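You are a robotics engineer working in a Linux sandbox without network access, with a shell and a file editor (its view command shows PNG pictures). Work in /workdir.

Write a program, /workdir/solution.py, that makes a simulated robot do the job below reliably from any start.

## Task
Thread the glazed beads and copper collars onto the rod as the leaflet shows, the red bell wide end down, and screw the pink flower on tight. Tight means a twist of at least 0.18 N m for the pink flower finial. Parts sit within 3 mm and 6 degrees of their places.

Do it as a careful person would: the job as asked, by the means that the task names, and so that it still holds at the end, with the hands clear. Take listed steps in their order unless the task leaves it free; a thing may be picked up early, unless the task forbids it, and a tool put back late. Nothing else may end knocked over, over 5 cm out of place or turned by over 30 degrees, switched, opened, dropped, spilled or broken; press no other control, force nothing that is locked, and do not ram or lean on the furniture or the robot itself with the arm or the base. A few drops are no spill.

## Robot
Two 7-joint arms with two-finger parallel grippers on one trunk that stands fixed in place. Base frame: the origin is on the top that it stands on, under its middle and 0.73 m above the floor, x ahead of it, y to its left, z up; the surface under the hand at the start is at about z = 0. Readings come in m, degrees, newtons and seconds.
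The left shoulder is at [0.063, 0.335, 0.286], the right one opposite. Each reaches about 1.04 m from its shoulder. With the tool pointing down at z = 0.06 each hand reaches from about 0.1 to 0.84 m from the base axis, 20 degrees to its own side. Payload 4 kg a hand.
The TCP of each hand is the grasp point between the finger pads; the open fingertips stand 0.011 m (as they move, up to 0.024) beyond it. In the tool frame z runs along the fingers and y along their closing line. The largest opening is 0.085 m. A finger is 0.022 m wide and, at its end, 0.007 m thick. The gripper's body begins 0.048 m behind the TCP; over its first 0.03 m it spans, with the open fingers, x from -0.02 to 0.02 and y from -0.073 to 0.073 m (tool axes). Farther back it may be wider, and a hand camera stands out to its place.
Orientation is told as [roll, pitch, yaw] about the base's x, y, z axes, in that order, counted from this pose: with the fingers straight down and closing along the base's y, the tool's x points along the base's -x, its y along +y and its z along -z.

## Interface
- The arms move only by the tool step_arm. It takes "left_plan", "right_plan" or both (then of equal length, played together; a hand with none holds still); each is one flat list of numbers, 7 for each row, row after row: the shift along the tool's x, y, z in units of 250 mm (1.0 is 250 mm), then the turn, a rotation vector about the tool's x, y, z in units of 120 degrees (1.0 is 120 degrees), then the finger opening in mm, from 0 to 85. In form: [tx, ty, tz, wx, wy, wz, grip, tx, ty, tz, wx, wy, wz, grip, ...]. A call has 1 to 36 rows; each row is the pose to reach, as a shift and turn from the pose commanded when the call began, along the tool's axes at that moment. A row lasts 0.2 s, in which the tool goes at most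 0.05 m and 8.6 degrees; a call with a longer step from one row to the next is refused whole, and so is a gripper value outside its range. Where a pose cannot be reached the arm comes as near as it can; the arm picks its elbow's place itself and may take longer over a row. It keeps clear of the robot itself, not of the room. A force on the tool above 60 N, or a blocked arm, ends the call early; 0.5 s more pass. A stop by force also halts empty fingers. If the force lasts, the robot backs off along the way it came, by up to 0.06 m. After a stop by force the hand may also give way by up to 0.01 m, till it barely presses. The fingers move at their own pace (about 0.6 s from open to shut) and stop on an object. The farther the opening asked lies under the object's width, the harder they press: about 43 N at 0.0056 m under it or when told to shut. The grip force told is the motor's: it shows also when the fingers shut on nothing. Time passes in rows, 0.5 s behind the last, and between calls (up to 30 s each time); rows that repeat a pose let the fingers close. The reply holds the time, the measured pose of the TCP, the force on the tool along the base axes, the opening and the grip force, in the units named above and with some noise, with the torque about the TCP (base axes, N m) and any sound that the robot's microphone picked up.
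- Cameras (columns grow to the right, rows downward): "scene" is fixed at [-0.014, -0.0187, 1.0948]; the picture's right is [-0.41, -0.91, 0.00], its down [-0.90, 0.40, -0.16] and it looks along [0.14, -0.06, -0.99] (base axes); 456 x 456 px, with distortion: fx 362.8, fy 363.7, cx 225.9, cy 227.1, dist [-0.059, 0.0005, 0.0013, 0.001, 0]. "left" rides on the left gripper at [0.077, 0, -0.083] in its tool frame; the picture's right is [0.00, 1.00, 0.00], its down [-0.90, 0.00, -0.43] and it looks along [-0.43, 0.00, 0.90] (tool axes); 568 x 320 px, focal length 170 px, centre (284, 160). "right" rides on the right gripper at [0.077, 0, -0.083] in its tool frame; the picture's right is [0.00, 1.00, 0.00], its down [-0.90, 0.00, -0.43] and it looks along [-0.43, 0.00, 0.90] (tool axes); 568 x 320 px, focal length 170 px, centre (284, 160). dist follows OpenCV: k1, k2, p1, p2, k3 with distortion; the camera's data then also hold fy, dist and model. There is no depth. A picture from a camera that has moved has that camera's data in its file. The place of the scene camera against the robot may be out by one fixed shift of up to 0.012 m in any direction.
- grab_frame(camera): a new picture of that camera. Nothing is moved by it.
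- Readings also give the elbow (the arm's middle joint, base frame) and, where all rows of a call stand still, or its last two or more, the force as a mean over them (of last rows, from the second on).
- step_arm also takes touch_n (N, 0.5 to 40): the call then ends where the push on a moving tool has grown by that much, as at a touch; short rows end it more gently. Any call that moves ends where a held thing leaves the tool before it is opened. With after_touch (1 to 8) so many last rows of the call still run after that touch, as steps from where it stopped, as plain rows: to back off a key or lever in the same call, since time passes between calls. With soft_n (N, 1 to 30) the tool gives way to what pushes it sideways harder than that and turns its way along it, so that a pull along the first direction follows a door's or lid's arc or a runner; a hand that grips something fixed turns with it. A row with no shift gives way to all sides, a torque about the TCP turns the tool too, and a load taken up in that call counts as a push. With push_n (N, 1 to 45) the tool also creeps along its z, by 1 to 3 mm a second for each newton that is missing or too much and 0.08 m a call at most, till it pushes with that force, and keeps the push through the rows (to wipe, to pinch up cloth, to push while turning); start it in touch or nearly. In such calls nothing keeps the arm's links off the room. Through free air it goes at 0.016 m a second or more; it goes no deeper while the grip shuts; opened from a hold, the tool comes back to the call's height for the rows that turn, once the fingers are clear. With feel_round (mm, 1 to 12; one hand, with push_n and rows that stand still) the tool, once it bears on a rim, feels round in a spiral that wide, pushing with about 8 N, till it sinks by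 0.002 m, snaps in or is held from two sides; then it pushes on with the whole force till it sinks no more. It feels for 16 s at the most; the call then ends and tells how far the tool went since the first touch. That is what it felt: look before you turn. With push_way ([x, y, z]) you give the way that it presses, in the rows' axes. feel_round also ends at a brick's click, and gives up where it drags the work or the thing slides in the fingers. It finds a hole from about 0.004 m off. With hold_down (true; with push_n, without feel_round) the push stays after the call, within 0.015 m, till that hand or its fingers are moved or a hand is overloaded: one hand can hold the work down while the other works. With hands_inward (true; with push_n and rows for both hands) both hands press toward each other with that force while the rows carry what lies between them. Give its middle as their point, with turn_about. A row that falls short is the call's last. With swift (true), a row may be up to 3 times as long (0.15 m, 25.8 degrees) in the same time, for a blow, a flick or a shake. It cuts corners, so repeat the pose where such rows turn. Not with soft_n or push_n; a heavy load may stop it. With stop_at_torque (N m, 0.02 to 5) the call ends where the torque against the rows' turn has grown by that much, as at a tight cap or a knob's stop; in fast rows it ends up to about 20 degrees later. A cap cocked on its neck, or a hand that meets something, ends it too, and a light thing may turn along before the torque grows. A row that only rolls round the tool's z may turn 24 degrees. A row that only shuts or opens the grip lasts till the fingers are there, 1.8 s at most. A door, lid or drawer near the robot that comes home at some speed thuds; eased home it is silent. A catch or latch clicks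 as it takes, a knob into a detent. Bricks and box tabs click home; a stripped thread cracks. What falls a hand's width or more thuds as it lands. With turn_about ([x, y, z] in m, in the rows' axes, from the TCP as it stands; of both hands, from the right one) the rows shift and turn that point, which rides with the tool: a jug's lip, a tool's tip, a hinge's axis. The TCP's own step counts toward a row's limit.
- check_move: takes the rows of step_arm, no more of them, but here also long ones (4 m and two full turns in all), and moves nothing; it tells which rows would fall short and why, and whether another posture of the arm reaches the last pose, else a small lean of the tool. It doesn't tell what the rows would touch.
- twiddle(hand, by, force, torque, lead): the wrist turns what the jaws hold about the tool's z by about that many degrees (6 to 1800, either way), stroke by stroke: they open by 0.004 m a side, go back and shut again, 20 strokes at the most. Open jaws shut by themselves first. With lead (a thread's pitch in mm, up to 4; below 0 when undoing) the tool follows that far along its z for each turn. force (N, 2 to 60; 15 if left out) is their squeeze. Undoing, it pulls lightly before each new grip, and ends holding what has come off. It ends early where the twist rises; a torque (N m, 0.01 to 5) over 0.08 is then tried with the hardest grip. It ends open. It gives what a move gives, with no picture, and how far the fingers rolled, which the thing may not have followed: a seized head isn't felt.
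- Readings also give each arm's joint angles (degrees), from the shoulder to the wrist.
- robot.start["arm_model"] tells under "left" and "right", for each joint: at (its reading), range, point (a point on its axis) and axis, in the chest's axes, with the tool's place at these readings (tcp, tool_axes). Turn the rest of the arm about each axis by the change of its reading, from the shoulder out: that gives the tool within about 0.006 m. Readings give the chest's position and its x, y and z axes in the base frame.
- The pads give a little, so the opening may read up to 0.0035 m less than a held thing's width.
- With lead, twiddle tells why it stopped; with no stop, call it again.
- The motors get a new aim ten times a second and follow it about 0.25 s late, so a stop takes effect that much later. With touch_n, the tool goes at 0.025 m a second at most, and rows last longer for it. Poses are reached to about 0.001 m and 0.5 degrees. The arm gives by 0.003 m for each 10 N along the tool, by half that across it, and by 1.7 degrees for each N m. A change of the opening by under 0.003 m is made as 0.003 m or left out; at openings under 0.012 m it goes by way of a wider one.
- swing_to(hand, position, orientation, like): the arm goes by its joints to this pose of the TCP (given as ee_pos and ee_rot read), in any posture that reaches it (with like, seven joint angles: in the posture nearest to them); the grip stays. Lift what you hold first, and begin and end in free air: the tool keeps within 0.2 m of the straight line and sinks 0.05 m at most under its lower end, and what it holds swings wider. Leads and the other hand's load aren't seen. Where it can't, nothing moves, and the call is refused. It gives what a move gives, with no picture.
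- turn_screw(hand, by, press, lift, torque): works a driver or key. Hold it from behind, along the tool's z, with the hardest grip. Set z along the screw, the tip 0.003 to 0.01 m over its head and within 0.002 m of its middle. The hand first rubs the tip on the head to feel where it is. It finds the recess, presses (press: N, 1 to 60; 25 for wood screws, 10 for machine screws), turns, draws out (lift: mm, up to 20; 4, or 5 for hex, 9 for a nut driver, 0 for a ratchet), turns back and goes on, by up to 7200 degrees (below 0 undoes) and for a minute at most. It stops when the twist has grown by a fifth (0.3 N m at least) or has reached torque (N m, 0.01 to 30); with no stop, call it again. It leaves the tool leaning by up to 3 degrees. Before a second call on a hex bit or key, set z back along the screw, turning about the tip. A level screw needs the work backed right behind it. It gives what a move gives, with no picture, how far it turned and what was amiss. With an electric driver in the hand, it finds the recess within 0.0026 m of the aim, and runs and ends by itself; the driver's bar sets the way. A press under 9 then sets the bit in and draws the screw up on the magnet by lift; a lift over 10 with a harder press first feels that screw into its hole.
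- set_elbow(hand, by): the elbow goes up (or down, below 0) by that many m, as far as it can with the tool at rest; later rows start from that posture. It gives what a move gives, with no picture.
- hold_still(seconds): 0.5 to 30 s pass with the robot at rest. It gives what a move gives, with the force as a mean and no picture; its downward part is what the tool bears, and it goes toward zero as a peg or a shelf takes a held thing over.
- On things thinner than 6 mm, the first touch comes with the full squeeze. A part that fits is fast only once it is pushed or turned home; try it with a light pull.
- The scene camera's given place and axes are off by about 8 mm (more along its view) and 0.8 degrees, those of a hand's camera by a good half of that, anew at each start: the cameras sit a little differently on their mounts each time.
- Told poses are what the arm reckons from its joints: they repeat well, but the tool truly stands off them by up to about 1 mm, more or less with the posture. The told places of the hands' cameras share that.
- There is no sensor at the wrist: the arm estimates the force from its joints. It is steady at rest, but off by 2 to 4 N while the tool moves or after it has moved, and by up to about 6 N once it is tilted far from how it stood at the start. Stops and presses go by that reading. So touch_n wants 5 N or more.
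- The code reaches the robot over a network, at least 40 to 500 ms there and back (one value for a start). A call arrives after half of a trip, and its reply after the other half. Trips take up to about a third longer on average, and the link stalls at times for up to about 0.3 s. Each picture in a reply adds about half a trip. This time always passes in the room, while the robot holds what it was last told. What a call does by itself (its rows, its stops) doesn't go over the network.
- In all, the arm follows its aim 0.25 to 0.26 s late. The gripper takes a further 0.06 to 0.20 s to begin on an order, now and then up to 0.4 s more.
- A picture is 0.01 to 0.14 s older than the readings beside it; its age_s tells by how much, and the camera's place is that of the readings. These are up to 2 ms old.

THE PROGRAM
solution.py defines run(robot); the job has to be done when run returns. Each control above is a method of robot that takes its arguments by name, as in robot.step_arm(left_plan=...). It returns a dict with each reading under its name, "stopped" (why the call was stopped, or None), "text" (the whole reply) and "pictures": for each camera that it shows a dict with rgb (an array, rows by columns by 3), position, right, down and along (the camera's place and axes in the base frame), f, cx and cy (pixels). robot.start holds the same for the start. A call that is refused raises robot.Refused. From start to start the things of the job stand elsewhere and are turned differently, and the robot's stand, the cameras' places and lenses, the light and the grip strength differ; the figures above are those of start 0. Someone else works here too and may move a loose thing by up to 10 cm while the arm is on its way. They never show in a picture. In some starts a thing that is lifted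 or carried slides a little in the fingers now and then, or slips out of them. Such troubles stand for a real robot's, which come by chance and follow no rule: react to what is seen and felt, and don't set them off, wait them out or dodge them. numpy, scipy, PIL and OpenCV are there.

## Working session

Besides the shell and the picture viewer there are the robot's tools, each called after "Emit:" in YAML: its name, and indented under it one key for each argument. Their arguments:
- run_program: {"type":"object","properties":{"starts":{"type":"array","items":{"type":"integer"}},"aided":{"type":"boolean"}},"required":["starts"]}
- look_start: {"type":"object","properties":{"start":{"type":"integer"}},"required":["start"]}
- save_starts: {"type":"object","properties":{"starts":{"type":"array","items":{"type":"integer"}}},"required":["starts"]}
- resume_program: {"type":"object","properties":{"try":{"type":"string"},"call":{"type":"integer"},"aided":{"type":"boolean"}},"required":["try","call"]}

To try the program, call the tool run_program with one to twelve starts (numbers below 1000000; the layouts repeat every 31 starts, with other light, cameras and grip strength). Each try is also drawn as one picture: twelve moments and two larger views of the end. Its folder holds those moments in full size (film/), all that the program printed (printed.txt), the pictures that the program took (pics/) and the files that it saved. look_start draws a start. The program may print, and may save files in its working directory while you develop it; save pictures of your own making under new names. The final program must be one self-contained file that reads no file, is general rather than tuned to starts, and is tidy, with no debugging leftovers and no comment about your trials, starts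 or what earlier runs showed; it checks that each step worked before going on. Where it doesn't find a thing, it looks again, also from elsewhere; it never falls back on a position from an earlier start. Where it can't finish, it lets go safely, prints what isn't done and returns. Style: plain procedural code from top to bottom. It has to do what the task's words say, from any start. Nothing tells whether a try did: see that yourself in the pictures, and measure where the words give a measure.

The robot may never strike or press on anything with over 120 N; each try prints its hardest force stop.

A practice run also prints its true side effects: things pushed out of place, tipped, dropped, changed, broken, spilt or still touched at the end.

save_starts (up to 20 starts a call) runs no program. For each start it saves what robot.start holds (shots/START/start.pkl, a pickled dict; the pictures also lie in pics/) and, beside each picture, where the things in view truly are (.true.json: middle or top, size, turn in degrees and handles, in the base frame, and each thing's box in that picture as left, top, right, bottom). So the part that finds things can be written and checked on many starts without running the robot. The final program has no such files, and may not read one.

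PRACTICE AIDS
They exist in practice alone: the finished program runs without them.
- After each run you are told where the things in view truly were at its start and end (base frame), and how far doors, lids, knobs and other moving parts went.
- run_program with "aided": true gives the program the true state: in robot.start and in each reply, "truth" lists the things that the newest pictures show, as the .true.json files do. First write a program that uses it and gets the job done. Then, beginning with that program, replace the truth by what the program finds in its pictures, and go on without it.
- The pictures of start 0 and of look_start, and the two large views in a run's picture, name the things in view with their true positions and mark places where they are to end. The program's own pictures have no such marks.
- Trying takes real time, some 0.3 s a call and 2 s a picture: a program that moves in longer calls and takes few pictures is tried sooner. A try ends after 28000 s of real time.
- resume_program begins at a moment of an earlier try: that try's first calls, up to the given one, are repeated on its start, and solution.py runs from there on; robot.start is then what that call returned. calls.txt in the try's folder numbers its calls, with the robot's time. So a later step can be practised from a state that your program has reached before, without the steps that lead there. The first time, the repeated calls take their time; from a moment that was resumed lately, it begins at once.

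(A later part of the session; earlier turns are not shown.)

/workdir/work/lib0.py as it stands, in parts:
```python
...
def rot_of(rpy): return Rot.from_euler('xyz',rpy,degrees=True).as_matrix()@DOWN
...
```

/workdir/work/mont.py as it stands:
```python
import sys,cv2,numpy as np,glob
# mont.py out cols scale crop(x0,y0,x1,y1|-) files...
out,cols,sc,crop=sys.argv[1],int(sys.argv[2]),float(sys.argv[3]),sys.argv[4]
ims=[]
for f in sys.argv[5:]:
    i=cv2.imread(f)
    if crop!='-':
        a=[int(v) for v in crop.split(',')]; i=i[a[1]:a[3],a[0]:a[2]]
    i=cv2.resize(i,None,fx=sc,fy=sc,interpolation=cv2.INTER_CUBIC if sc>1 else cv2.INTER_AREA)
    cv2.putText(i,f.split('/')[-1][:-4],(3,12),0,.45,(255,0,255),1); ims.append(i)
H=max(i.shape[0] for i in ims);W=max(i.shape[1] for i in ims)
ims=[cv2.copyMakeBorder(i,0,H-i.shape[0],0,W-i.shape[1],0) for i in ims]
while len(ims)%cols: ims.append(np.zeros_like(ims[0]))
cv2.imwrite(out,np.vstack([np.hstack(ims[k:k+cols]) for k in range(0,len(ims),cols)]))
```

Emit:
run_program:
  starts: [0,16,19,21,27,28]
  aided: true

```text
start 0: the program ran to its end; ended at 27 s after 21 calls; force stops 0; side effects: none; picture: runs/006_start0/film.png
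truly, at the start (base frame, m): blue fluted bead middle [0.134, -0.063, 0.014], turned 145.0 degrees; copper collar middle [0.357, -0.592, 0.006], turned 58.0 degrees; yellow round bead middle [0.167, -0.316, 0.019], turned 52.0 degrees; green flat bead middle [0.378, 0.037, 0.008], turned -175.0 degrees; red bell bead middle [0.41, -0.355, 0.014], turned 19.0 degrees; white grooved bead middle [0.189, 0.235, 0.012], turned 23.0 degrees; copper collar middle [0.269, -0.368, 0.006], turned -124.0 degrees; purple barrel bead middle [0.305, -0.505, 0.013], turned -36.0 degrees; orange small bead middle [0.256, 0.062, 0.009], turned 12.0 degrees; pink flower finial middle [0.376, 0.163, 0.013], turned 114.0 degrees; totem leaflet middle [0.588, 0.111, 0.133], turned -86.0 degrees; glaze jar middle [0.645, -0.41, 0.053], turned -90.0 degrees; glaze jar middle [0.645, -0.525, 0.053], turned -104.0 degrees; glaze jar middle [0.63, -0.295, 0.053], turned -76.0 degrees; totem base middle [0.31, -0.195, 0.128], turned -90.0 degrees
truly, at the end (base frame, m): blue fluted bead middle [0.134, -0.063, 0.014], turned 145.0 degrees; yellow round bead middle [0.167, -0.316, 0.019], turned 52.0 degrees; green flat bead middle [0.378, 0.037, 0.008], turned -175.0 degrees; red bell bead middle [0.41, -0.355, 0.014], turned 19.0 degrees; white grooved bead middle [0.189, 0.235, 0.012], turned 23.0 degrees; copper collar middle [0.269, -0.368, 0.006], turned -124.0 degrees; orange small bead middle [0.256, 0.062, 0.009], turned 12.0 degrees; pink flower finial middle [0.376, 0.163, 0.013], turned 114.0 degrees; totem leaflet middle [0.588, 0.111, 0.133], turned -86.0 degrees
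4.5, 117.4, -175.3] 7.0 ['right hand out of reach, approached as far as the arm can']
left [0.25 0.55 0.36] [0.4036 0.3014 0.39  ] [8.8, 4.0, 4.8, 87.1, -0.4, 88.9, 117.3] 9.3 ['right hand out of reach, approached as far as the arm can']
right [ 0.25 -0.55  0.36] [ 0.4097 -0.2731  0.3892] [61.2, 49.0, 124.8, 87.4, -44.5, 117.1, -175.9] 9.3 ['right hand out of reach, approached as far as the arm can']
left [0.3  0.2  0.36] [0.3966 0.2968 0.3881] [9.5, 3.2, 4.5, 88.3, -0.3, 88.6, 109.6] 11.6 ['right hand out of reach, approached as far as the arm can']
right [ 0.3  -0.2   0.36] [ 0.4085 -0.2728  0.3883] [61.4, 49.0, 125.0, 87.7, -44.5, 117.0, -175.8] 11.6 ['right hand out of reach, approached as far as the arm can']
right go [ 0.3 -0.4  0.4] [  0.   0. 180.] -> [ 0.4076 -0.2747  0.3874] [0.3, -0.3, -48.2] F [0.6, -1.6, 0.1] w 0.0852 0.1 [60.7, 49.7, 125.8, 88.1, -44.8, 117.6, -175.6] None t 13.2 []
clock: 13.2
left_ee_pos: [0.3968, 0.296, 0.3878]
left_ee_rot: [0.0, 0.1, 65.4]
left_force: [0.3, -0.1, -0.3]
left_torque: [0.2, 0.11, 0.09]
left_width: 0.0852
left_grasp_force: 0.1
left_joint angles: [9.6, 3.2, 4.5, 88.3, -0.3, 88.5, 109.5]
left_elbow: [0.0848, 0.3309, 0.7059]
right_ee_pos: [0.4076, -0.2747, 0.3874]
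right_ee_rot: [0.3, -0.3, -48.2]
right_force: [0.6, -1.6, 0.1]
right_torque: [0.33, 0.05, 0.1]
right_width: 0.0852
right_grasp_force: 0.1
right_joint angles: [60.7, 49.7, 125.8, 88.1, -44.8, 117.6, -175.6]
right_elbow: [0.232, -0.055, 0.554]
right hand out of reach, approached as far as the arm can: row 1 (row 1: joint 6, 7 at its end (1 is at the shoulder); short by 0.008 m and 7.0 degrees)
right joints allow a turn about the tool's z of: [0.0, -360.0]
chest position: [0.0, -0.0001, 0.2858]
chest axes: [[1.0, 0.0, 0.0], [0.0, 1.0, 0.0], [0.0, 0.0, 1.0]]
left go [0.42 0.15 0.4 ] [  0.   0. 180.] -> [0.4201 0.1496 0.3993] [0.0, 0.0, -179.9] F [-0.8, -0.2, 1.3] w 0.0852 0.0 [29.5, 12.1, 4.1, 75.8, -0.9, 92.1, -25.7] None t 16.9 []
right go [ 0.45 -0.04  0.5 ] [ -0. -65.  90.] -> [ 0.4484 -0.0396  0.5002] [-0.9, -64.6, 90.9] F [-1.7, -2.1, 1.5] w 0.0852 0.1 [53.3, 19.0, 71.0, 92.7, -79.3, 103.4, -73.1] None t 21.5 []
left go [0.42 0.15 0.4 ] [ 0.  0. 90.] -> [0.4206 0.1496 0.3994] [-0.1, 0.0, 90.2] F [0.3, -1.7, 0.1] w 0.0852 0.1 [22.8, 12.3, -4.8, 75.6, 1.1, 92.0, 62.4] None t 25.0 []
left go [0.42 0.15 0.4 ] [ 0.  0. 90.] -> [0.4205 0.1495 0.3993] [-0.1, 0.0, 90.3] F [0.2, -1.7, 0.0] w 0.0296 0.0 [22.8, 12.3, -4.8, 75.6, 1.1, 92.0, 62.2] None t 27.0 []

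start 16: the program ran to its end; ended at 15 s after 13 calls; force stops 0; side effects: none; picture: runs/006_start16/film.png
truly, at the start (base frame, m): blue fluted bead middle [0.463, 0.232, 0.014], turned 124.0 degrees; copper collar middle [0.201, -0.142, 0.006], turned -108.0 degrees; yellow round bead middle [0.07, -0.058, 0.019], turned -140.0 degrees; green flat bead middle [0.566, 0.268, 0.008], turned -144.0 degrees; copper collar middle [0.146, -0.192, 0.006], turned -33.0 degrees; red bell bead middle [0.161, -0.022, 0.014], turned 175.0 degrees; white grooved bead middle [0.309, 0.313, 0.012], turned -169.0 degrees; copper collar middle [0.011, 0.092, 0.006], turned -34.0 degrees; purple barrel bead middle [0.277, -0.082, 0.013], turned -40.0 degrees; orange small bead middle [0.572, 0.473, 0.009], turned 58.0 degrees; pink flower finial middle [0.55, 0.378, 0.013], turned 22.0 degrees; glaze jar middle [0.449, -0.159, 0.053], turned -121.0 degrees; totem base middle [0.293, 0.138, 0.128], turned -135.0 degrees; glaze jar middle [0.378, -0.251, 0.053], turned -135.0 degrees; totem leaflet middle [0.686, 0.115, 0.133], turned -134.0 degrees; glaze jar middle [0.297, -0.332, 0.053], turned -149.0 degrees
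truly, at the end (base frame, m): blue fluted bead middle [0.463, 0.232, 0.014], turned 124.0 degrees; copper collar middle [0.201, -0.142, 0.006], turned -108.0 degrees; yellow round bead middle [0.07, -0.058, 0.019], turned -140.0 degrees; green flat bead middle [0.566, 0.268, 0.008], turned -144.0 degrees; copper collar middle [0.146, -0.192, 0.006], turned -33.0 degrees; red bell bead middle [0.161, -0.022, 0.014], turned 175.0 degrees; white grooved bead middle [0.309, 0.313, 0.012], turned -169.0 degrees; copper collar middle [0.011, 0.092, 0.006], turned -34.0 degrees; purple barrel bead middle [0.277, -0.082, 0.013], turned -40.0 degrees; orange small bead middle [0.572, 0.473, 0.009], turned 58.0 degrees; pink flower finial middle [0.55, 0.378, 0.013], turned 22.0 degrees; glaze jar middle [0.378, -0.251, 0.053], turned -135.0 degrees; glaze jar middle [0.297, -0.332, 0.053], turned -149.0 degrees; glaze jar middle [0.449, -0.159, 0.053], turned -121.0 degrees; totem base middle [0.293, 0.138, 0.128], turned -135.0 degrees
left [0.422 0.343 0.4  ] [0.422  0.3422 0.4002] [118.1, -33.7, 76.8, 84.0, 33.5, 102.2, 143.9] 1.2 []
right [0.376 0.01  0.4  ] [0.3761 0.0104 0.3998] [47.6, 21.0, 1.0, 63.4, -0.4, 95.5, 133.3] 1.2 []
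left [0.42 0.16 0.4 ] [0.4199 0.1614 0.399 ] [152.1, -25.7, 98.5, 78.2, 25.6, 97.1, 110.6] 3.5 []
right [ 0.42 -0.16  0.4 ] [ 0.421  -0.1589  0.4005] [31.4, 11.5, 7.9, 76.4, -1.4, 92.1, 136.5] 3.5 []
left [0.4  0.45 0.38] [0.4004 0.4477 0.3803] [97.4, -15.5, 101.0, 87.9, 15.1, 89.2, 93.9] 7.0 []
right [ 0.4  -0.45  0.38] [ 0.3978 -0.4499  0.3788] [6.6, 6.1, 29.9, 87.5, -2.8, 87.4, 113.2] 7.0 []
left [0.25 0.55 0.36] [0.2497 0.5514 0.3609] [56.9, 11.1, 122.6, 100.9, -9.7, 85.1, 47.0] 11.6 []
right [ 0.25 -0.55  0.36] [ 0.2504 -0.5508  0.3602] [-1.5, -5.1, 44.1, 100.3, 3.5, 83.8, 25.1] 11.6 []
left [0.3  0.2  0.36] [0.3011 0.1996 0.3587] [98.7, 41.1, 128.7, 103.2, -31.6, 103.3, 39.9] 15.1 []
right [ 0.3  -0.2   0.36] [ 0.3009 -0.2008  0.3595] [21.9, -5.2, -5.7, 101.7, -0.1, 83.5, -17.7] 15.1 []

start 19: the program ran to its end; ended at 7 s after 13 calls; force stops 0; side effects: none; picture: runs/006_start19/film.png
truly, at the start (base frame, m): blue fluted bead middle [0.367, -0.314, 0.014], turned 152.0 degrees; copper collar middle [0.112, 0.141, 0.006], turned -101.0 degrees; yellow round bead middle [0.278, 0.17, 0.019], turned -171.0 degrees; green flat bead middle [0.489, -0.081, 0.008], turned -77.0 degrees; copper collar middle [0.179, 0.007, 0.006], turned 172.0 degrees; red bell bead middle [-0.007, 0.156, 0.014], turned -117.0 degrees; white grooved bead middle [0.697, -0.268, 0.012], turned 15.0 degrees; copper collar middle [0.053, -0.117, 0.006], turned 73.0 degrees; purple barrel bead middle [0.094, 0.219, 0.013], turned 145.0 degrees; orange small bead middle [0.148, -0.215, 0.009], turned -35.0 degrees; pink flower finial middle [0.442, -0.259, 0.013], turned -26.0 degrees; totem leaflet middle [0.31, -0.518, 0.133], turned 138.0 degrees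; totem base middle [0.279, -0.081, 0.128], turned 135.0 degrees
truly, at the end (base frame, m): blue fluted bead middle [0.367, -0.314, 0.014], turned 152.0 degrees; copper collar middle [0.112, 0.141, 0.006], turned -101.0 degrees; yellow round bead middle [0.278, 0.17, 0.019], turned -171.0 degrees; green flat bead middle [0.489, -0.081, 0.008], turned -77.0 degrees; copper collar middle [0.179, 0.007, 0.006], turned 172.0 degrees; red bell bead middle [-0.007, 0.156, 0.014], turned -117.0 degrees; white grooved bead middle [0.697, -0.268, 0.012], turned 15.0 degrees; copper collar middle [0.053, -0.117, 0.006], turned 73.0 degrees; purple barrel bead middle [0.094, 0.219, 0.013], turned 145.0 degrees; orange small bead middle [0.148, -0.215, 0.009], turned -35.0 degrees; pink flower finial middle [0.442, -0.259, 0.013], turned -26.0 degrees; totem leaflet middle [0.31, -0.518, 0.133], turned 138.0 degrees; totem base middle [0.279, -0.081, 0.128], turned 135.0 degrees
left [0.447 0.109 0.4  ] [0.4465 0.1085 0.3999] [6.8, 22.0, -37.3, 66.5, 13.1, 95.4, 139.2] 1.2 []
right [ 0.436 -0.376  0.4  ] [ 0.4365 -0.3759  0.4006] [50.9, 20.2, 84.5, 81.4, -20.3, 96.0, -148.9] 1.2 []
left [0.42 0.16 0.4 ] [0.4203 0.16   0.4008] [0.5, 14.1, -33.4, 75.5, 7.8, 92.6, 127.3] 3.0 []
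right [ 0.42 -0.16  0.4 ] [ 0.4195 -0.1586  0.3991] [74.0, 45.2, 113.9, 78.0, -45.5, 115.2, -175.6] 3.0 []
left [0.4  0.45 0.38] [0.4105 0.2894 0.3908] [-13.9, 6.2, -23.0, 85.0, 2.3, 89.1, 119.8] 4.6 ['right hand out of reach, approached as far as the arm can']
right [ 0.4  -0.45  0.38] [ 0.4124 -0.2586  0.3909] [62.7, 48.6, 123.7, 86.1, -44.9, 117.3, -175.2] 4.6 ['right hand out of reach, approached as far as the arm can']
left [0.25 0.55 0.36] [0.4024 0.3019 0.3897] [-14.9, 4.9, -21.5, 86.6, 1.8, 88.8, 114.7] 5.7 ['right hand out of reach, approached as far as the arm can']
right [ 0.25 -0.55  0.36] [ 0.4111 -0.2616  0.3902] [62.5, 48.8, 124.0, 86.6, -44.7, 117.2, -175.6] 5.7 ['right hand out of reach, approached as far as the arm can']
left [0.3  0.2  0.36] [0.396  0.2956 0.3877] [-14.0, 4.1, -21.4, 87.7, 1.6, 88.5, 107.2] 6.8 ['right hand out of reach, approached as far as the arm can']
right [ 0.3  -0.2   0.36] [ 0.41   -0.2628  0.3901] [62.5, 48.8, 124.2, 86.8, -44.6, 117.2, -175.7] 6.8 ['right hand out of reach, approached as far as the arm can']

start 21: the program ran to its end; ended at 12 s after 13 calls; force stops 0; side effects: none; picture: runs/006_start21/film.png
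truly, at the start (base frame, m): blue fluted bead middle [0.262, 0.338, 0.014], turned 134.0 degrees; copper collar middle [0.157, 0.275, 0.006], turned -19.0 degrees; yellow round bead middle [0.014, 0.114, 0.019], turned -140.0 degrees; green flat bead middle [0.581, 0.381, 0.008], turned 165.0 degrees; copper collar middle [0.073, 0.027, 0.006], turned 163.0 degrees; red bell bead middle [0.164, -0.068, 0.014], turned 13.0 degrees; white grooved bead middle [0.339, 0.281, 0.012], turned 120.0 degrees; copper collar middle [0.23, -0.11, 0.006], turned 25.0 degrees; purple barrel bead middle [0.35, -0.024, 0.013], turned -75.0 degrees; orange small bead middle [0.207, 0.236, 0.009], turned -178.0 degrees; pink flower finial middle [0.45, 0.205, 0.013], turned 43.0 degrees; glaze jar middle [0.449, -0.159, 0.053], turned -121.0 degrees; totem base middle [0.293, 0.138, 0.128], turned -135.0 degrees; glaze jar middle [0.378, -0.251, 0.053], turned -135.0 degrees; totem leaflet middle [0.708, 0.165, 0.133], turned -136.0 degrees; glaze jar middle [0.297, -0.332, 0.053], turned -149.0 degrees
truly, at the end (base frame, m): blue fluted bead middle [0.262, 0.338, 0.014], turned 134.0 degrees; copper collar middle [0.157, 0.275, 0.006], turned -19.0 degrees; yellow round bead middle [0.014, 0.114, 0.019], turned -140.0 degrees; green flat bead middle [0.581, 0.381, 0.008], turned 165.0 degrees; copper collar middle [0.073, 0.027, 0.006], turned 163.0 degrees; red bell bead middle [0.164, -0.068, 0.014], turned 13.0 degrees; white grooved bead middle [0.339, 0.281, 0.012], turned 120.0 degrees; copper collar middle [0.23, -0.11, 0.006], turned 25.0 degrees; purple barrel bead middle [0.35, -0.024, 0.013], turned -75.0 degrees; orange small bead middle [0.207, 0.236, 0.009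], turned -178.0 degrees; pink flower finial middle [0.45, 0.205, 0.013], turned 43.0 degrees; glaze jar middle [0.378, -0.251, 0.053], turned -135.0 degrees; glaze jar middle [0.297, -0.332, 0.053], turned -149.0 degrees; glaze jar middle [0.449, -0.159, 0.053], turned -121.0 degrees; totem base middle [0.293, 0.138, 0.128], turned -135.0 degrees; totem leaflet middle [0.708, 0.165, 0.133], turned -136.0 degrees
left [0.419 0.644 0.4  ] [0.4193 0.6439 0.4   ] [-28.9, 23.4, 21.9, 60.9, -8.8, 97.2, -132.1] 1.2 []
right [0.376 0.012 0.4  ] [0.3761 0.0119 0.3998] [46.9, 21.3, -0.3, 63.0, 0.1, 95.6, 132.8] 1.2 []
left [0.42 0.16 0.4 ] [0.4202 0.1615 0.4003] [73.6, 44.5, 113.3, 78.0, -45.3, 115.1, -175.3] 6.2 []
right [ 0.42 -0.16  0.4 ] [ 0.4198 -0.1602  0.4001] [30.6, 11.3, 7.4, 76.7, -1.6, 92.0, 136.5] 6.2 []
left [0.4  0.45 0.38] [0.4122 0.2576 0.393 ] [63.0, 48.7, 124.0, 85.9, -44.9, 117.5, -175.4] 8.8 ['left hand out of reach, approached as far as the arm can']
right [ 0.4  -0.45  0.38] [ 0.4125 -0.2878  0.3923] [21.5, 5.3, 16.6, 85.5, -1.3, 89.4, 124.0] 8.8 ['left hand out of reach, approached as far as the arm can']
left [0.25 0.55 0.36] [0.4112 0.2607 0.3913] [62.7, 48.8, 124.2, 86.4, -44.8, 117.3, -175.7] 9.9 ['left hand out of reach, approached as far as the arm can']
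right [ 0.25 -0.55  0.36] [ 0.4042 -0.3012  0.3899] [20.7, 3.9, 17.6, 87.4, -1.0, 88.9, 118.5] 9.9 ['left hand out of reach, approached as far as the arm can']
left [0.3  0.2  0.36] [0.4106 0.261  0.3911] [62.8, 48.8, 124.3, 86.5, -44.7, 117.3, -175.5] 11.8 ['left hand out of reach, approached as far as the arm can']
right [ 0.3  -0.2   0.36] [ 0.3967 -0.2948  0.3883] [21.7, 3.0, 17.0, 88.6, -0.8, 88.6, 109.9] 11.8 ['left hand out of reach, approached as far as the arm can']

start 27: the program ran to its end; ended at 13 s after 13 calls; force stops 0; side effects: none; picture: runs/006_start27/film.png
truly, at the start (base frame, m): blue fluted bead middle [0.258, 0.128, 0.014], turned 65.0 degrees; yellow round bead middle [0.334, -0.326, 0.019], turned 60.0 degrees; green flat bead middle [0.045, -0.106, 0.008], turned 76.0 degrees; copper collar middle [0.426, -0.214, 0.006], turned -37.0 degrees; red bell bead middle [-0.028, -0.225, 0.014], turned 162.0 degrees; white grooved bead middle [0.166, 0.042, 0.012], turned 81.0 degrees; purple barrel bead middle [0.173, -0.247, 0.013], turned 74.0 degrees; orange small bead middle [0.129, 0.139, 0.009], turned 91.0 degrees; pink flower finial middle [0.312, 0.285, 0.013], turned 82.0 degrees; totem leaflet middle [0.487, 0.13, 0.133], turned -95.0 degrees; glaze jar middle [0.545, -0.31, 0.053], turned -90.0 degrees; glaze jar middle [0.53, -0.195, 0.053], turned -76.0 degrees; glaze jar middle [0.545, -0.425, 0.053], turned -104.0 degrees; totem base middle [0.21, -0.095, 0.128], turned -90.0 degrees
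truly, at the end (base frame, m): blue fluted bead middle [0.258, 0.128, 0.014], turned 65.0 degrees; copper collar middle [0.176, -0.312, 0.006], turned -159.0 degrees; yellow round bead middle [0.334, -0.326, 0.019], turned 60.0 degrees; green flat bead middle [0.045, -0.106, 0.008], turned 76.0 degrees; copper collar middle [0.426, -0.214, 0.006], turned -37.0 degrees; red bell bead middle [-0.028, -0.225, 0.014], turned 162.0 degrees; white grooved bead middle [0.166, 0.042, 0.012], turned 81.0 degrees; copper collar middle [0.07, 0.068, 0.006], turned 17.0 degrees; purple barrel bead middle [0.173, -0.247, 0.013], turned 74.0 degrees; orange small bead middle [0.129, 0.139, 0.009], turned 91.0 degrees; pink flower finial middle [0.312, 0.285, 0.013], turned 82.0 degrees; totem leaflet middle [0.487, 0.13, 0.133], turned -95.0 degrees; totem base middle [0.21, -0.095, 0.128], turned -90.0 degrees; glaze jar middle [0.53, -0.195, 0.053], turned -76.0 degrees; glaze jar middle [0.545, -0.31, 0.053], turned -90.0 degrees
left [0.452 0.083 0.4  ] [0.4516 0.0831 0.4002] [15.6, 23.3, -28.4, 62.8, 10.9, 96.3, 139.3] 1.6 []
right [ 0.447 -0.309  0.4  ] [ 0.4465 -0.3094  0.4003] [-46.2, 34.7, -93.8, 76.8, 35.6, 102.9, 140.7] 1.6 []
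left [0.42 0.16 0.4 ] [0.4201 0.1602 0.4002] [6.9, 12.9, -24.3, 75.8, 5.4, 92.2, 129.7] 3.1 []
right [ 0.42 -0.16  0.4 ] [ 0.4199 -0.1587  0.3997] [-21.0, 28.7, -80.4, 74.7, 28.7, 99.0, 106.8] 3.1 []
left [0.4  0.45 0.38] [0.3997 0.4499 0.3792] [-20.0, 6.5, -0.4, 86.2, 0.0, 87.5, 109.5] 6.1 []
right [ 0.4  -0.45  0.38] [ 0.4002 -0.4515  0.3797] [-74.0, 18.4, -74.1, 84.8, 17.6, 90.0, 90.3] 6.1 []
left [0.25 0.55 0.36] [0.2505 0.5505 0.3599] [-33.6, -3.4, 14.9, 100.0, 0.8, 83.2, 28.2] 10.0 []
right [ 0.25 -0.55  0.36] [ 0.2498 -0.5497  0.3596] [-102.0, -2.8, -49.1, 98.5, -2.0, 83.4, 33.2] 10.0 []
left [0.3  0.2  0.36] [0.2984 0.1989 0.3595] [-7.6, -5.4, -32.0, 101.0, -2.8, 83.8, -13.7] 12.9 []
right [ 0.3  -0.2   0.36] [ 0.2994 -0.1995  0.3614] [-84.3, -39.5, -55.6, 100.4, -32.6, 102.4, 38.3] 12.9 []

start 28: the program ran to its end; ended at 17 s after 13 calls; force stops 0; side effects: none; picture: runs/006_start28/film.png
truly, at the start (base frame, m): blue fluted bead middle [0.363, -0.041, 0.014], turned 83.0 degrees; copper collar middle [-0.017, -0.216, 0.006], turned 15.0 degrees; yellow round bead middle [0.412, -0.125, 0.019], turned -22.0 degrees; green flat bead middle [0.189, 0.294, 0.008], turned 133.0 degrees; copper collar middle [0.393, -0.237, 0.006], turned 78.0 degrees; red bell bead middle [-0.033, -0.329, 0.014], turned 19.0 degrees; white grooved bead middle [0.303, 0.218, 0.012], turned -100.0 degrees; copper collar middle [0.157, 0.054, 0.006], turned -11.0 degrees; orange small bead middle [0.149, 0.177, 0.009], turned -110.0 degrees; pink flower finial middle [0.007, 0.152, 0.013], turned 139.0 degrees; totem leaflet middle [0.499, 0.237, 0.133], turned -92.0 degrees; glaze jar middle [0.545, -0.31, 0.053], turned -90.0 degrees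; glaze jar middle [0.53, -0.195, 0.053], turned -76.0 degrees; glaze jar middle [0.545, -0.425, 0.053], turned -104.0 degrees; totem base middle [0.21, -0.095, 0.128], turned -90.0 degrees
truly, at the end (base frame, m): blue fluted bead middle [0.363, -0.041, 0.014], turned 83.0 degrees; copper collar middle [-0.017, -0.216, 0.006], turned 15.0 degrees; yellow round bead middle [0.412, -0.125, 0.019], turned -22.0 degrees; green flat bead middle [0.189, 0.294, 0.008], turned 133.0 degrees; copper collar middle [0.393, -0.237, 0.006], turned 78.0 degrees; red bell bead middle [-0.033, -0.329, 0.014], turned 19.0 degrees; white grooved bead middle [0.303, 0.218, 0.012], turned -100.0 degrees; copper collar middle [0.157, 0.054, 0.006], turned -11.0 degrees; purple barrel bead middle [0.213, -0.27, 0.013], turned 140.0 degrees; orange small bead middle [0.149, 0.177, 0.009], turned -110.0 degrees; pink flower finial middle [0.007, 0.152, 0.013], turned 139.0 degrees; totem leaflet middle [0.499, 0.237, 0.133], turned -92.0 degrees; totem base middle [0.21, -0.095, 0.128], turned -90.0 degrees; glaze jar middle [0.53, -0.195, 0.053], turned -76.0 degrees; glaze jar middle [0.545, -0.31, 0.053], turned -90.0 degrees
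left [0.447 0.107 0.4  ] [0.4478 0.107  0.4003] [12.3, 20.7, -28.0, 66.2, 9.6, 95.1, 142.1] 1.4 []
right [ 0.453 -0.3    0.4  ] [ 0.4532 -0.3003  0.4004] [-43.8, 32.7, -89.0, 75.6, 33.5, 101.4, 142.5] 1.4 []
left [0.42 0.16 0.4 ] [0.4195 0.1602 0.3997] [7.1, 12.9, -23.9, 76.0, 5.2, 92.1, 129.7] 3.1 []
right [ 0.42 -0.16  0.4 ] [ 0.4196 -0.1596  0.3992] [-20.4, 26.7, -76.4, 74.8, 26.1, 97.9, 109.0] 3.1 []
left [0.4  0.45 0.38] [0.3998 0.4492 0.3809] [-19.5, 6.5, -0.2, 86.0, 0.2, 87.8, 109.6] 7.3 []
right [ 0.4  -0.45  0.38] [ 0.4014 -0.4492  0.38  ] [-70.8, 16.2, -68.2, 84.5, 14.9, 89.4, 93.5] 7.3 []
left [0.25 0.55 0.36] [0.2491 0.55   0.3589] [-33.3, -3.6, 15.2, 100.3, 1.0, 83.1, 27.9] 11.8 []
right [ 0.25 -0.55  0.36] [ 0.2506 -0.5507  0.3592] [-93.6, -2.6, -41.2, 98.7, -1.8, 83.1, 32.5] 11.8 []
left [0.3  0.2  0.36] [0.2995 0.1995 0.3606] [-7.0, -5.6, -31.0, 101.0, -2.9, 83.7, -13.6] 15.9 []
right [ 0.3  -0.2   0.36] [ 0.2993 -0.2012  0.3599] [-81.2, -36.0, -58.1, 100.5, -30.2, 99.3, 33.5] 15.9 []
```

```bash
cd /workdir; ls -ld --time-style=full-iso runs/*; cat runs/*_start28/printed.txt | cut -c1-200;  tail -5 $(ls -d runs/*_start0 | tail -1)/printed.txt | cut -c1-200
```

```text
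drwxr-xr-x 4 agent agent 4096 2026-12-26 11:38:20.747166566 +0000 runs/003_start0
drwxr-xr-x 4 agent agent 4096 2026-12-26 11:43:20.895174156 +0000 runs/004_start0
drwxr-xr-x 4 agent agent 4096 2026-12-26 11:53:00.567188814 +0000 runs/005_start0
drwxr-xr-x 4 agent agent 4096 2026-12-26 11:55:59.811193347 +0000 runs/006_start0
drwxr-xr-x 4 agent agent 4096 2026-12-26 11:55:45.843192993 +0000 runs/006_start16
drwxr-xr-x 4 agent agent 4096 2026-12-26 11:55:13.919192186 +0000 runs/006_start19
drwxr-xr-x 4 agent agent 4096 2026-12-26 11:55:18.443192300 +0000 runs/006_start21
drwxr-xr-x 4 agent agent 4096 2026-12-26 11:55:21.299192373 +0000 runs/006_start27
drwxr-xr-x 4 agent agent 4096 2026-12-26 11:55:24.703192459 +0000 runs/006_start28
left [0.447 0.107 0.4  ] [0.4478 0.107  0.4003] [12.3, 20.7, -28.0, 66.2, 9.6, 95.1, 142.1] 1.4 []
right [ 0.453 -0.3    0.4  ] [ 0.4532 -0.3003  0.4004] [-43.8, 32.7, -89.0, 75.6, 33.5, 101.4, 142.5] 1.4 []
left [0.42 0.16 0.4 ] [0.4195 0.1602 0.3997] [7.1, 12.9, -23.9, 76.0, 5.2, 92.1, 129.7] 3.1 []
right [ 0.42 -0.16  0.4 ] [ 0.4196 -0.1596  0.3992] [-20.4, 26.7, -76.4, 74.8, 26.1, 97.9, 109.0] 3.1 []
left [0.4  0.45 0.38] [0.3998 0.4492 0.3809] [-19.5, 6.5, -0.2, 86.0, 0.2, 87.8, 109.6] 7.3 []
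right [ 0.4  -0.45  0.38] [ 0.4014 -0.4492  0.38  ] [-70.8, 16.2, -68.2, 84.5, 14.9, 89.4, 93.5] 7.3 []
left [0.25 0.55 0.36] [0.2491 0.55   0.3589] [-33.3, -3.6, 15.2, 100.3, 1.0, 83.1, 27.9] 11.8 []
right [ 0.25 -0.55  0.36] [ 0.2506 -0.5507  0.3592] [-93.6, -2.6, -41.2, 98.7, -1.8, 83.1, 32.5] 11.8 []
left [0.3  0.2  0.36] [0.2995 0.1995 0.3606] [-7.0, -5.6, -31.0, 101.0, -2.9, 83.7, -13.6] 15.9 []
right [ 0.3  -0.2   0.36] [ 0.2993 -0.2012  0.3599] [-81.2, -36.0, -58.1, 100.5, -30.2, 99.3, 33.5] 15.9 []
chest axes: [[1.0, 0.0, 0.0], [0.0, 1.0, 0.0], [0.0, 0.0, 1.0]]
left go [0.42 0.15 0.4 ] [  0.   0. 180.] -> [0.4201 0.1496 0.3993] [0.0, 0.0, -179.9] F [-0.8, -0.2, 1.3] w 0.0852 0.0 [29.5, 12.1, 4.1, 75.8, -0.9, 92.1, -25.7] None t 16.9 []
right go [ 0.45 -0.04  0.5 ] [ -0. -65.  90.] -> [ 0.4484 -0.0396  0.5002] [-0.9, -64.6, 90.9] F [-1.7, -2.1, 1.5] w 0.0852 0.1 [53.3, 19.0, 71.0, 92.7, -79.3, 103.4, -73.1] None t 21.5 []
left go [0.42 0.15 0.4 ] [ 0.  0. 90.] -> [0.4206 0.1496 0.3994] [-0.1, 0.0, 90.2] F [0.3, -1.7, 0.1] w 0.0852 0.1 [22.8, 12.3, -4.8, 75.6, 1.1, 92.0, 62.4] None t 25.0 []
left go [0.42 0.15 0.4 ] [ 0.  0. 90.] -> [0.4205 0.1495 0.3993] [-0.1, 0.0, 90.3] F [0.2, -1.7, 0.0] w 0.0296 0.0 [22.8, 12.3, -4.8, 75.6, 1.1, 92.0, 62.2] None t 27.0 []
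```

```bash
cd /workdir; cat > work/hand.py <<'E'
import pickle,cv2,numpy as np,sys
sys.path.insert(0,'work'); from lib0 import *
log=pickle.load(open('runs/006_start0/log.pkl','rb'))
def proj(c,P):
    v=np.array(P,float)-c['position'];z=v@c['along']
    return np.stack([c['cx']+c['f']*(v@c['right'])/z,c['cy']+c['f']*(v@c['down'])/z],-1)
T=[]
for e in log[-3:]:
    c=e['pic'];p=np.array(e['read']['left_ee_pos']);R=rot_of(e['read']['left_ee_rot'])
    im=cv2.resize(c['rgb'][...,::-1],None,fx=3,fy=3,interpolation=cv2.INTER_CUBIC)
    im=np.uint8(255*(im/255.)**.6)
    def line(P,col): cv2.polylines(im,[np.int32((proj(c,p+np.array(P)@R.T)+.5)*3)],False,col,1,cv2.LINE_AA)
    ax=0 if len(T)==0 else 1
    for s in np.arange(-.2,.03,.02):
        a=np.zeros((2,3));a[:,2]=s;a[:,ax]=[-.1,.1];line(a,(0,255,0) if abs(s)>1e-6 else (0,0,255))
    for s in np.arange(-.1,.11,.02):
        a=np.zeros((2,3));a[:,2]=[-.2,.02];a[:,ax]=s;line(a,(0,255,0) if abs(s)>1e-6 else (0,0,255))
    T.append(im[0:760,560:1160])
cv2.imwrite('work/a.png',np.hstack(T)[::-1,::-1])
E
python3 work/hand.py; python3 work/mont.py work/b.png 3 1 - $(ls runs/006_start27/pics/*.png | grep -v 000_) runs/006_start27/pics/000_left.png
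```

```text
(no output)
```

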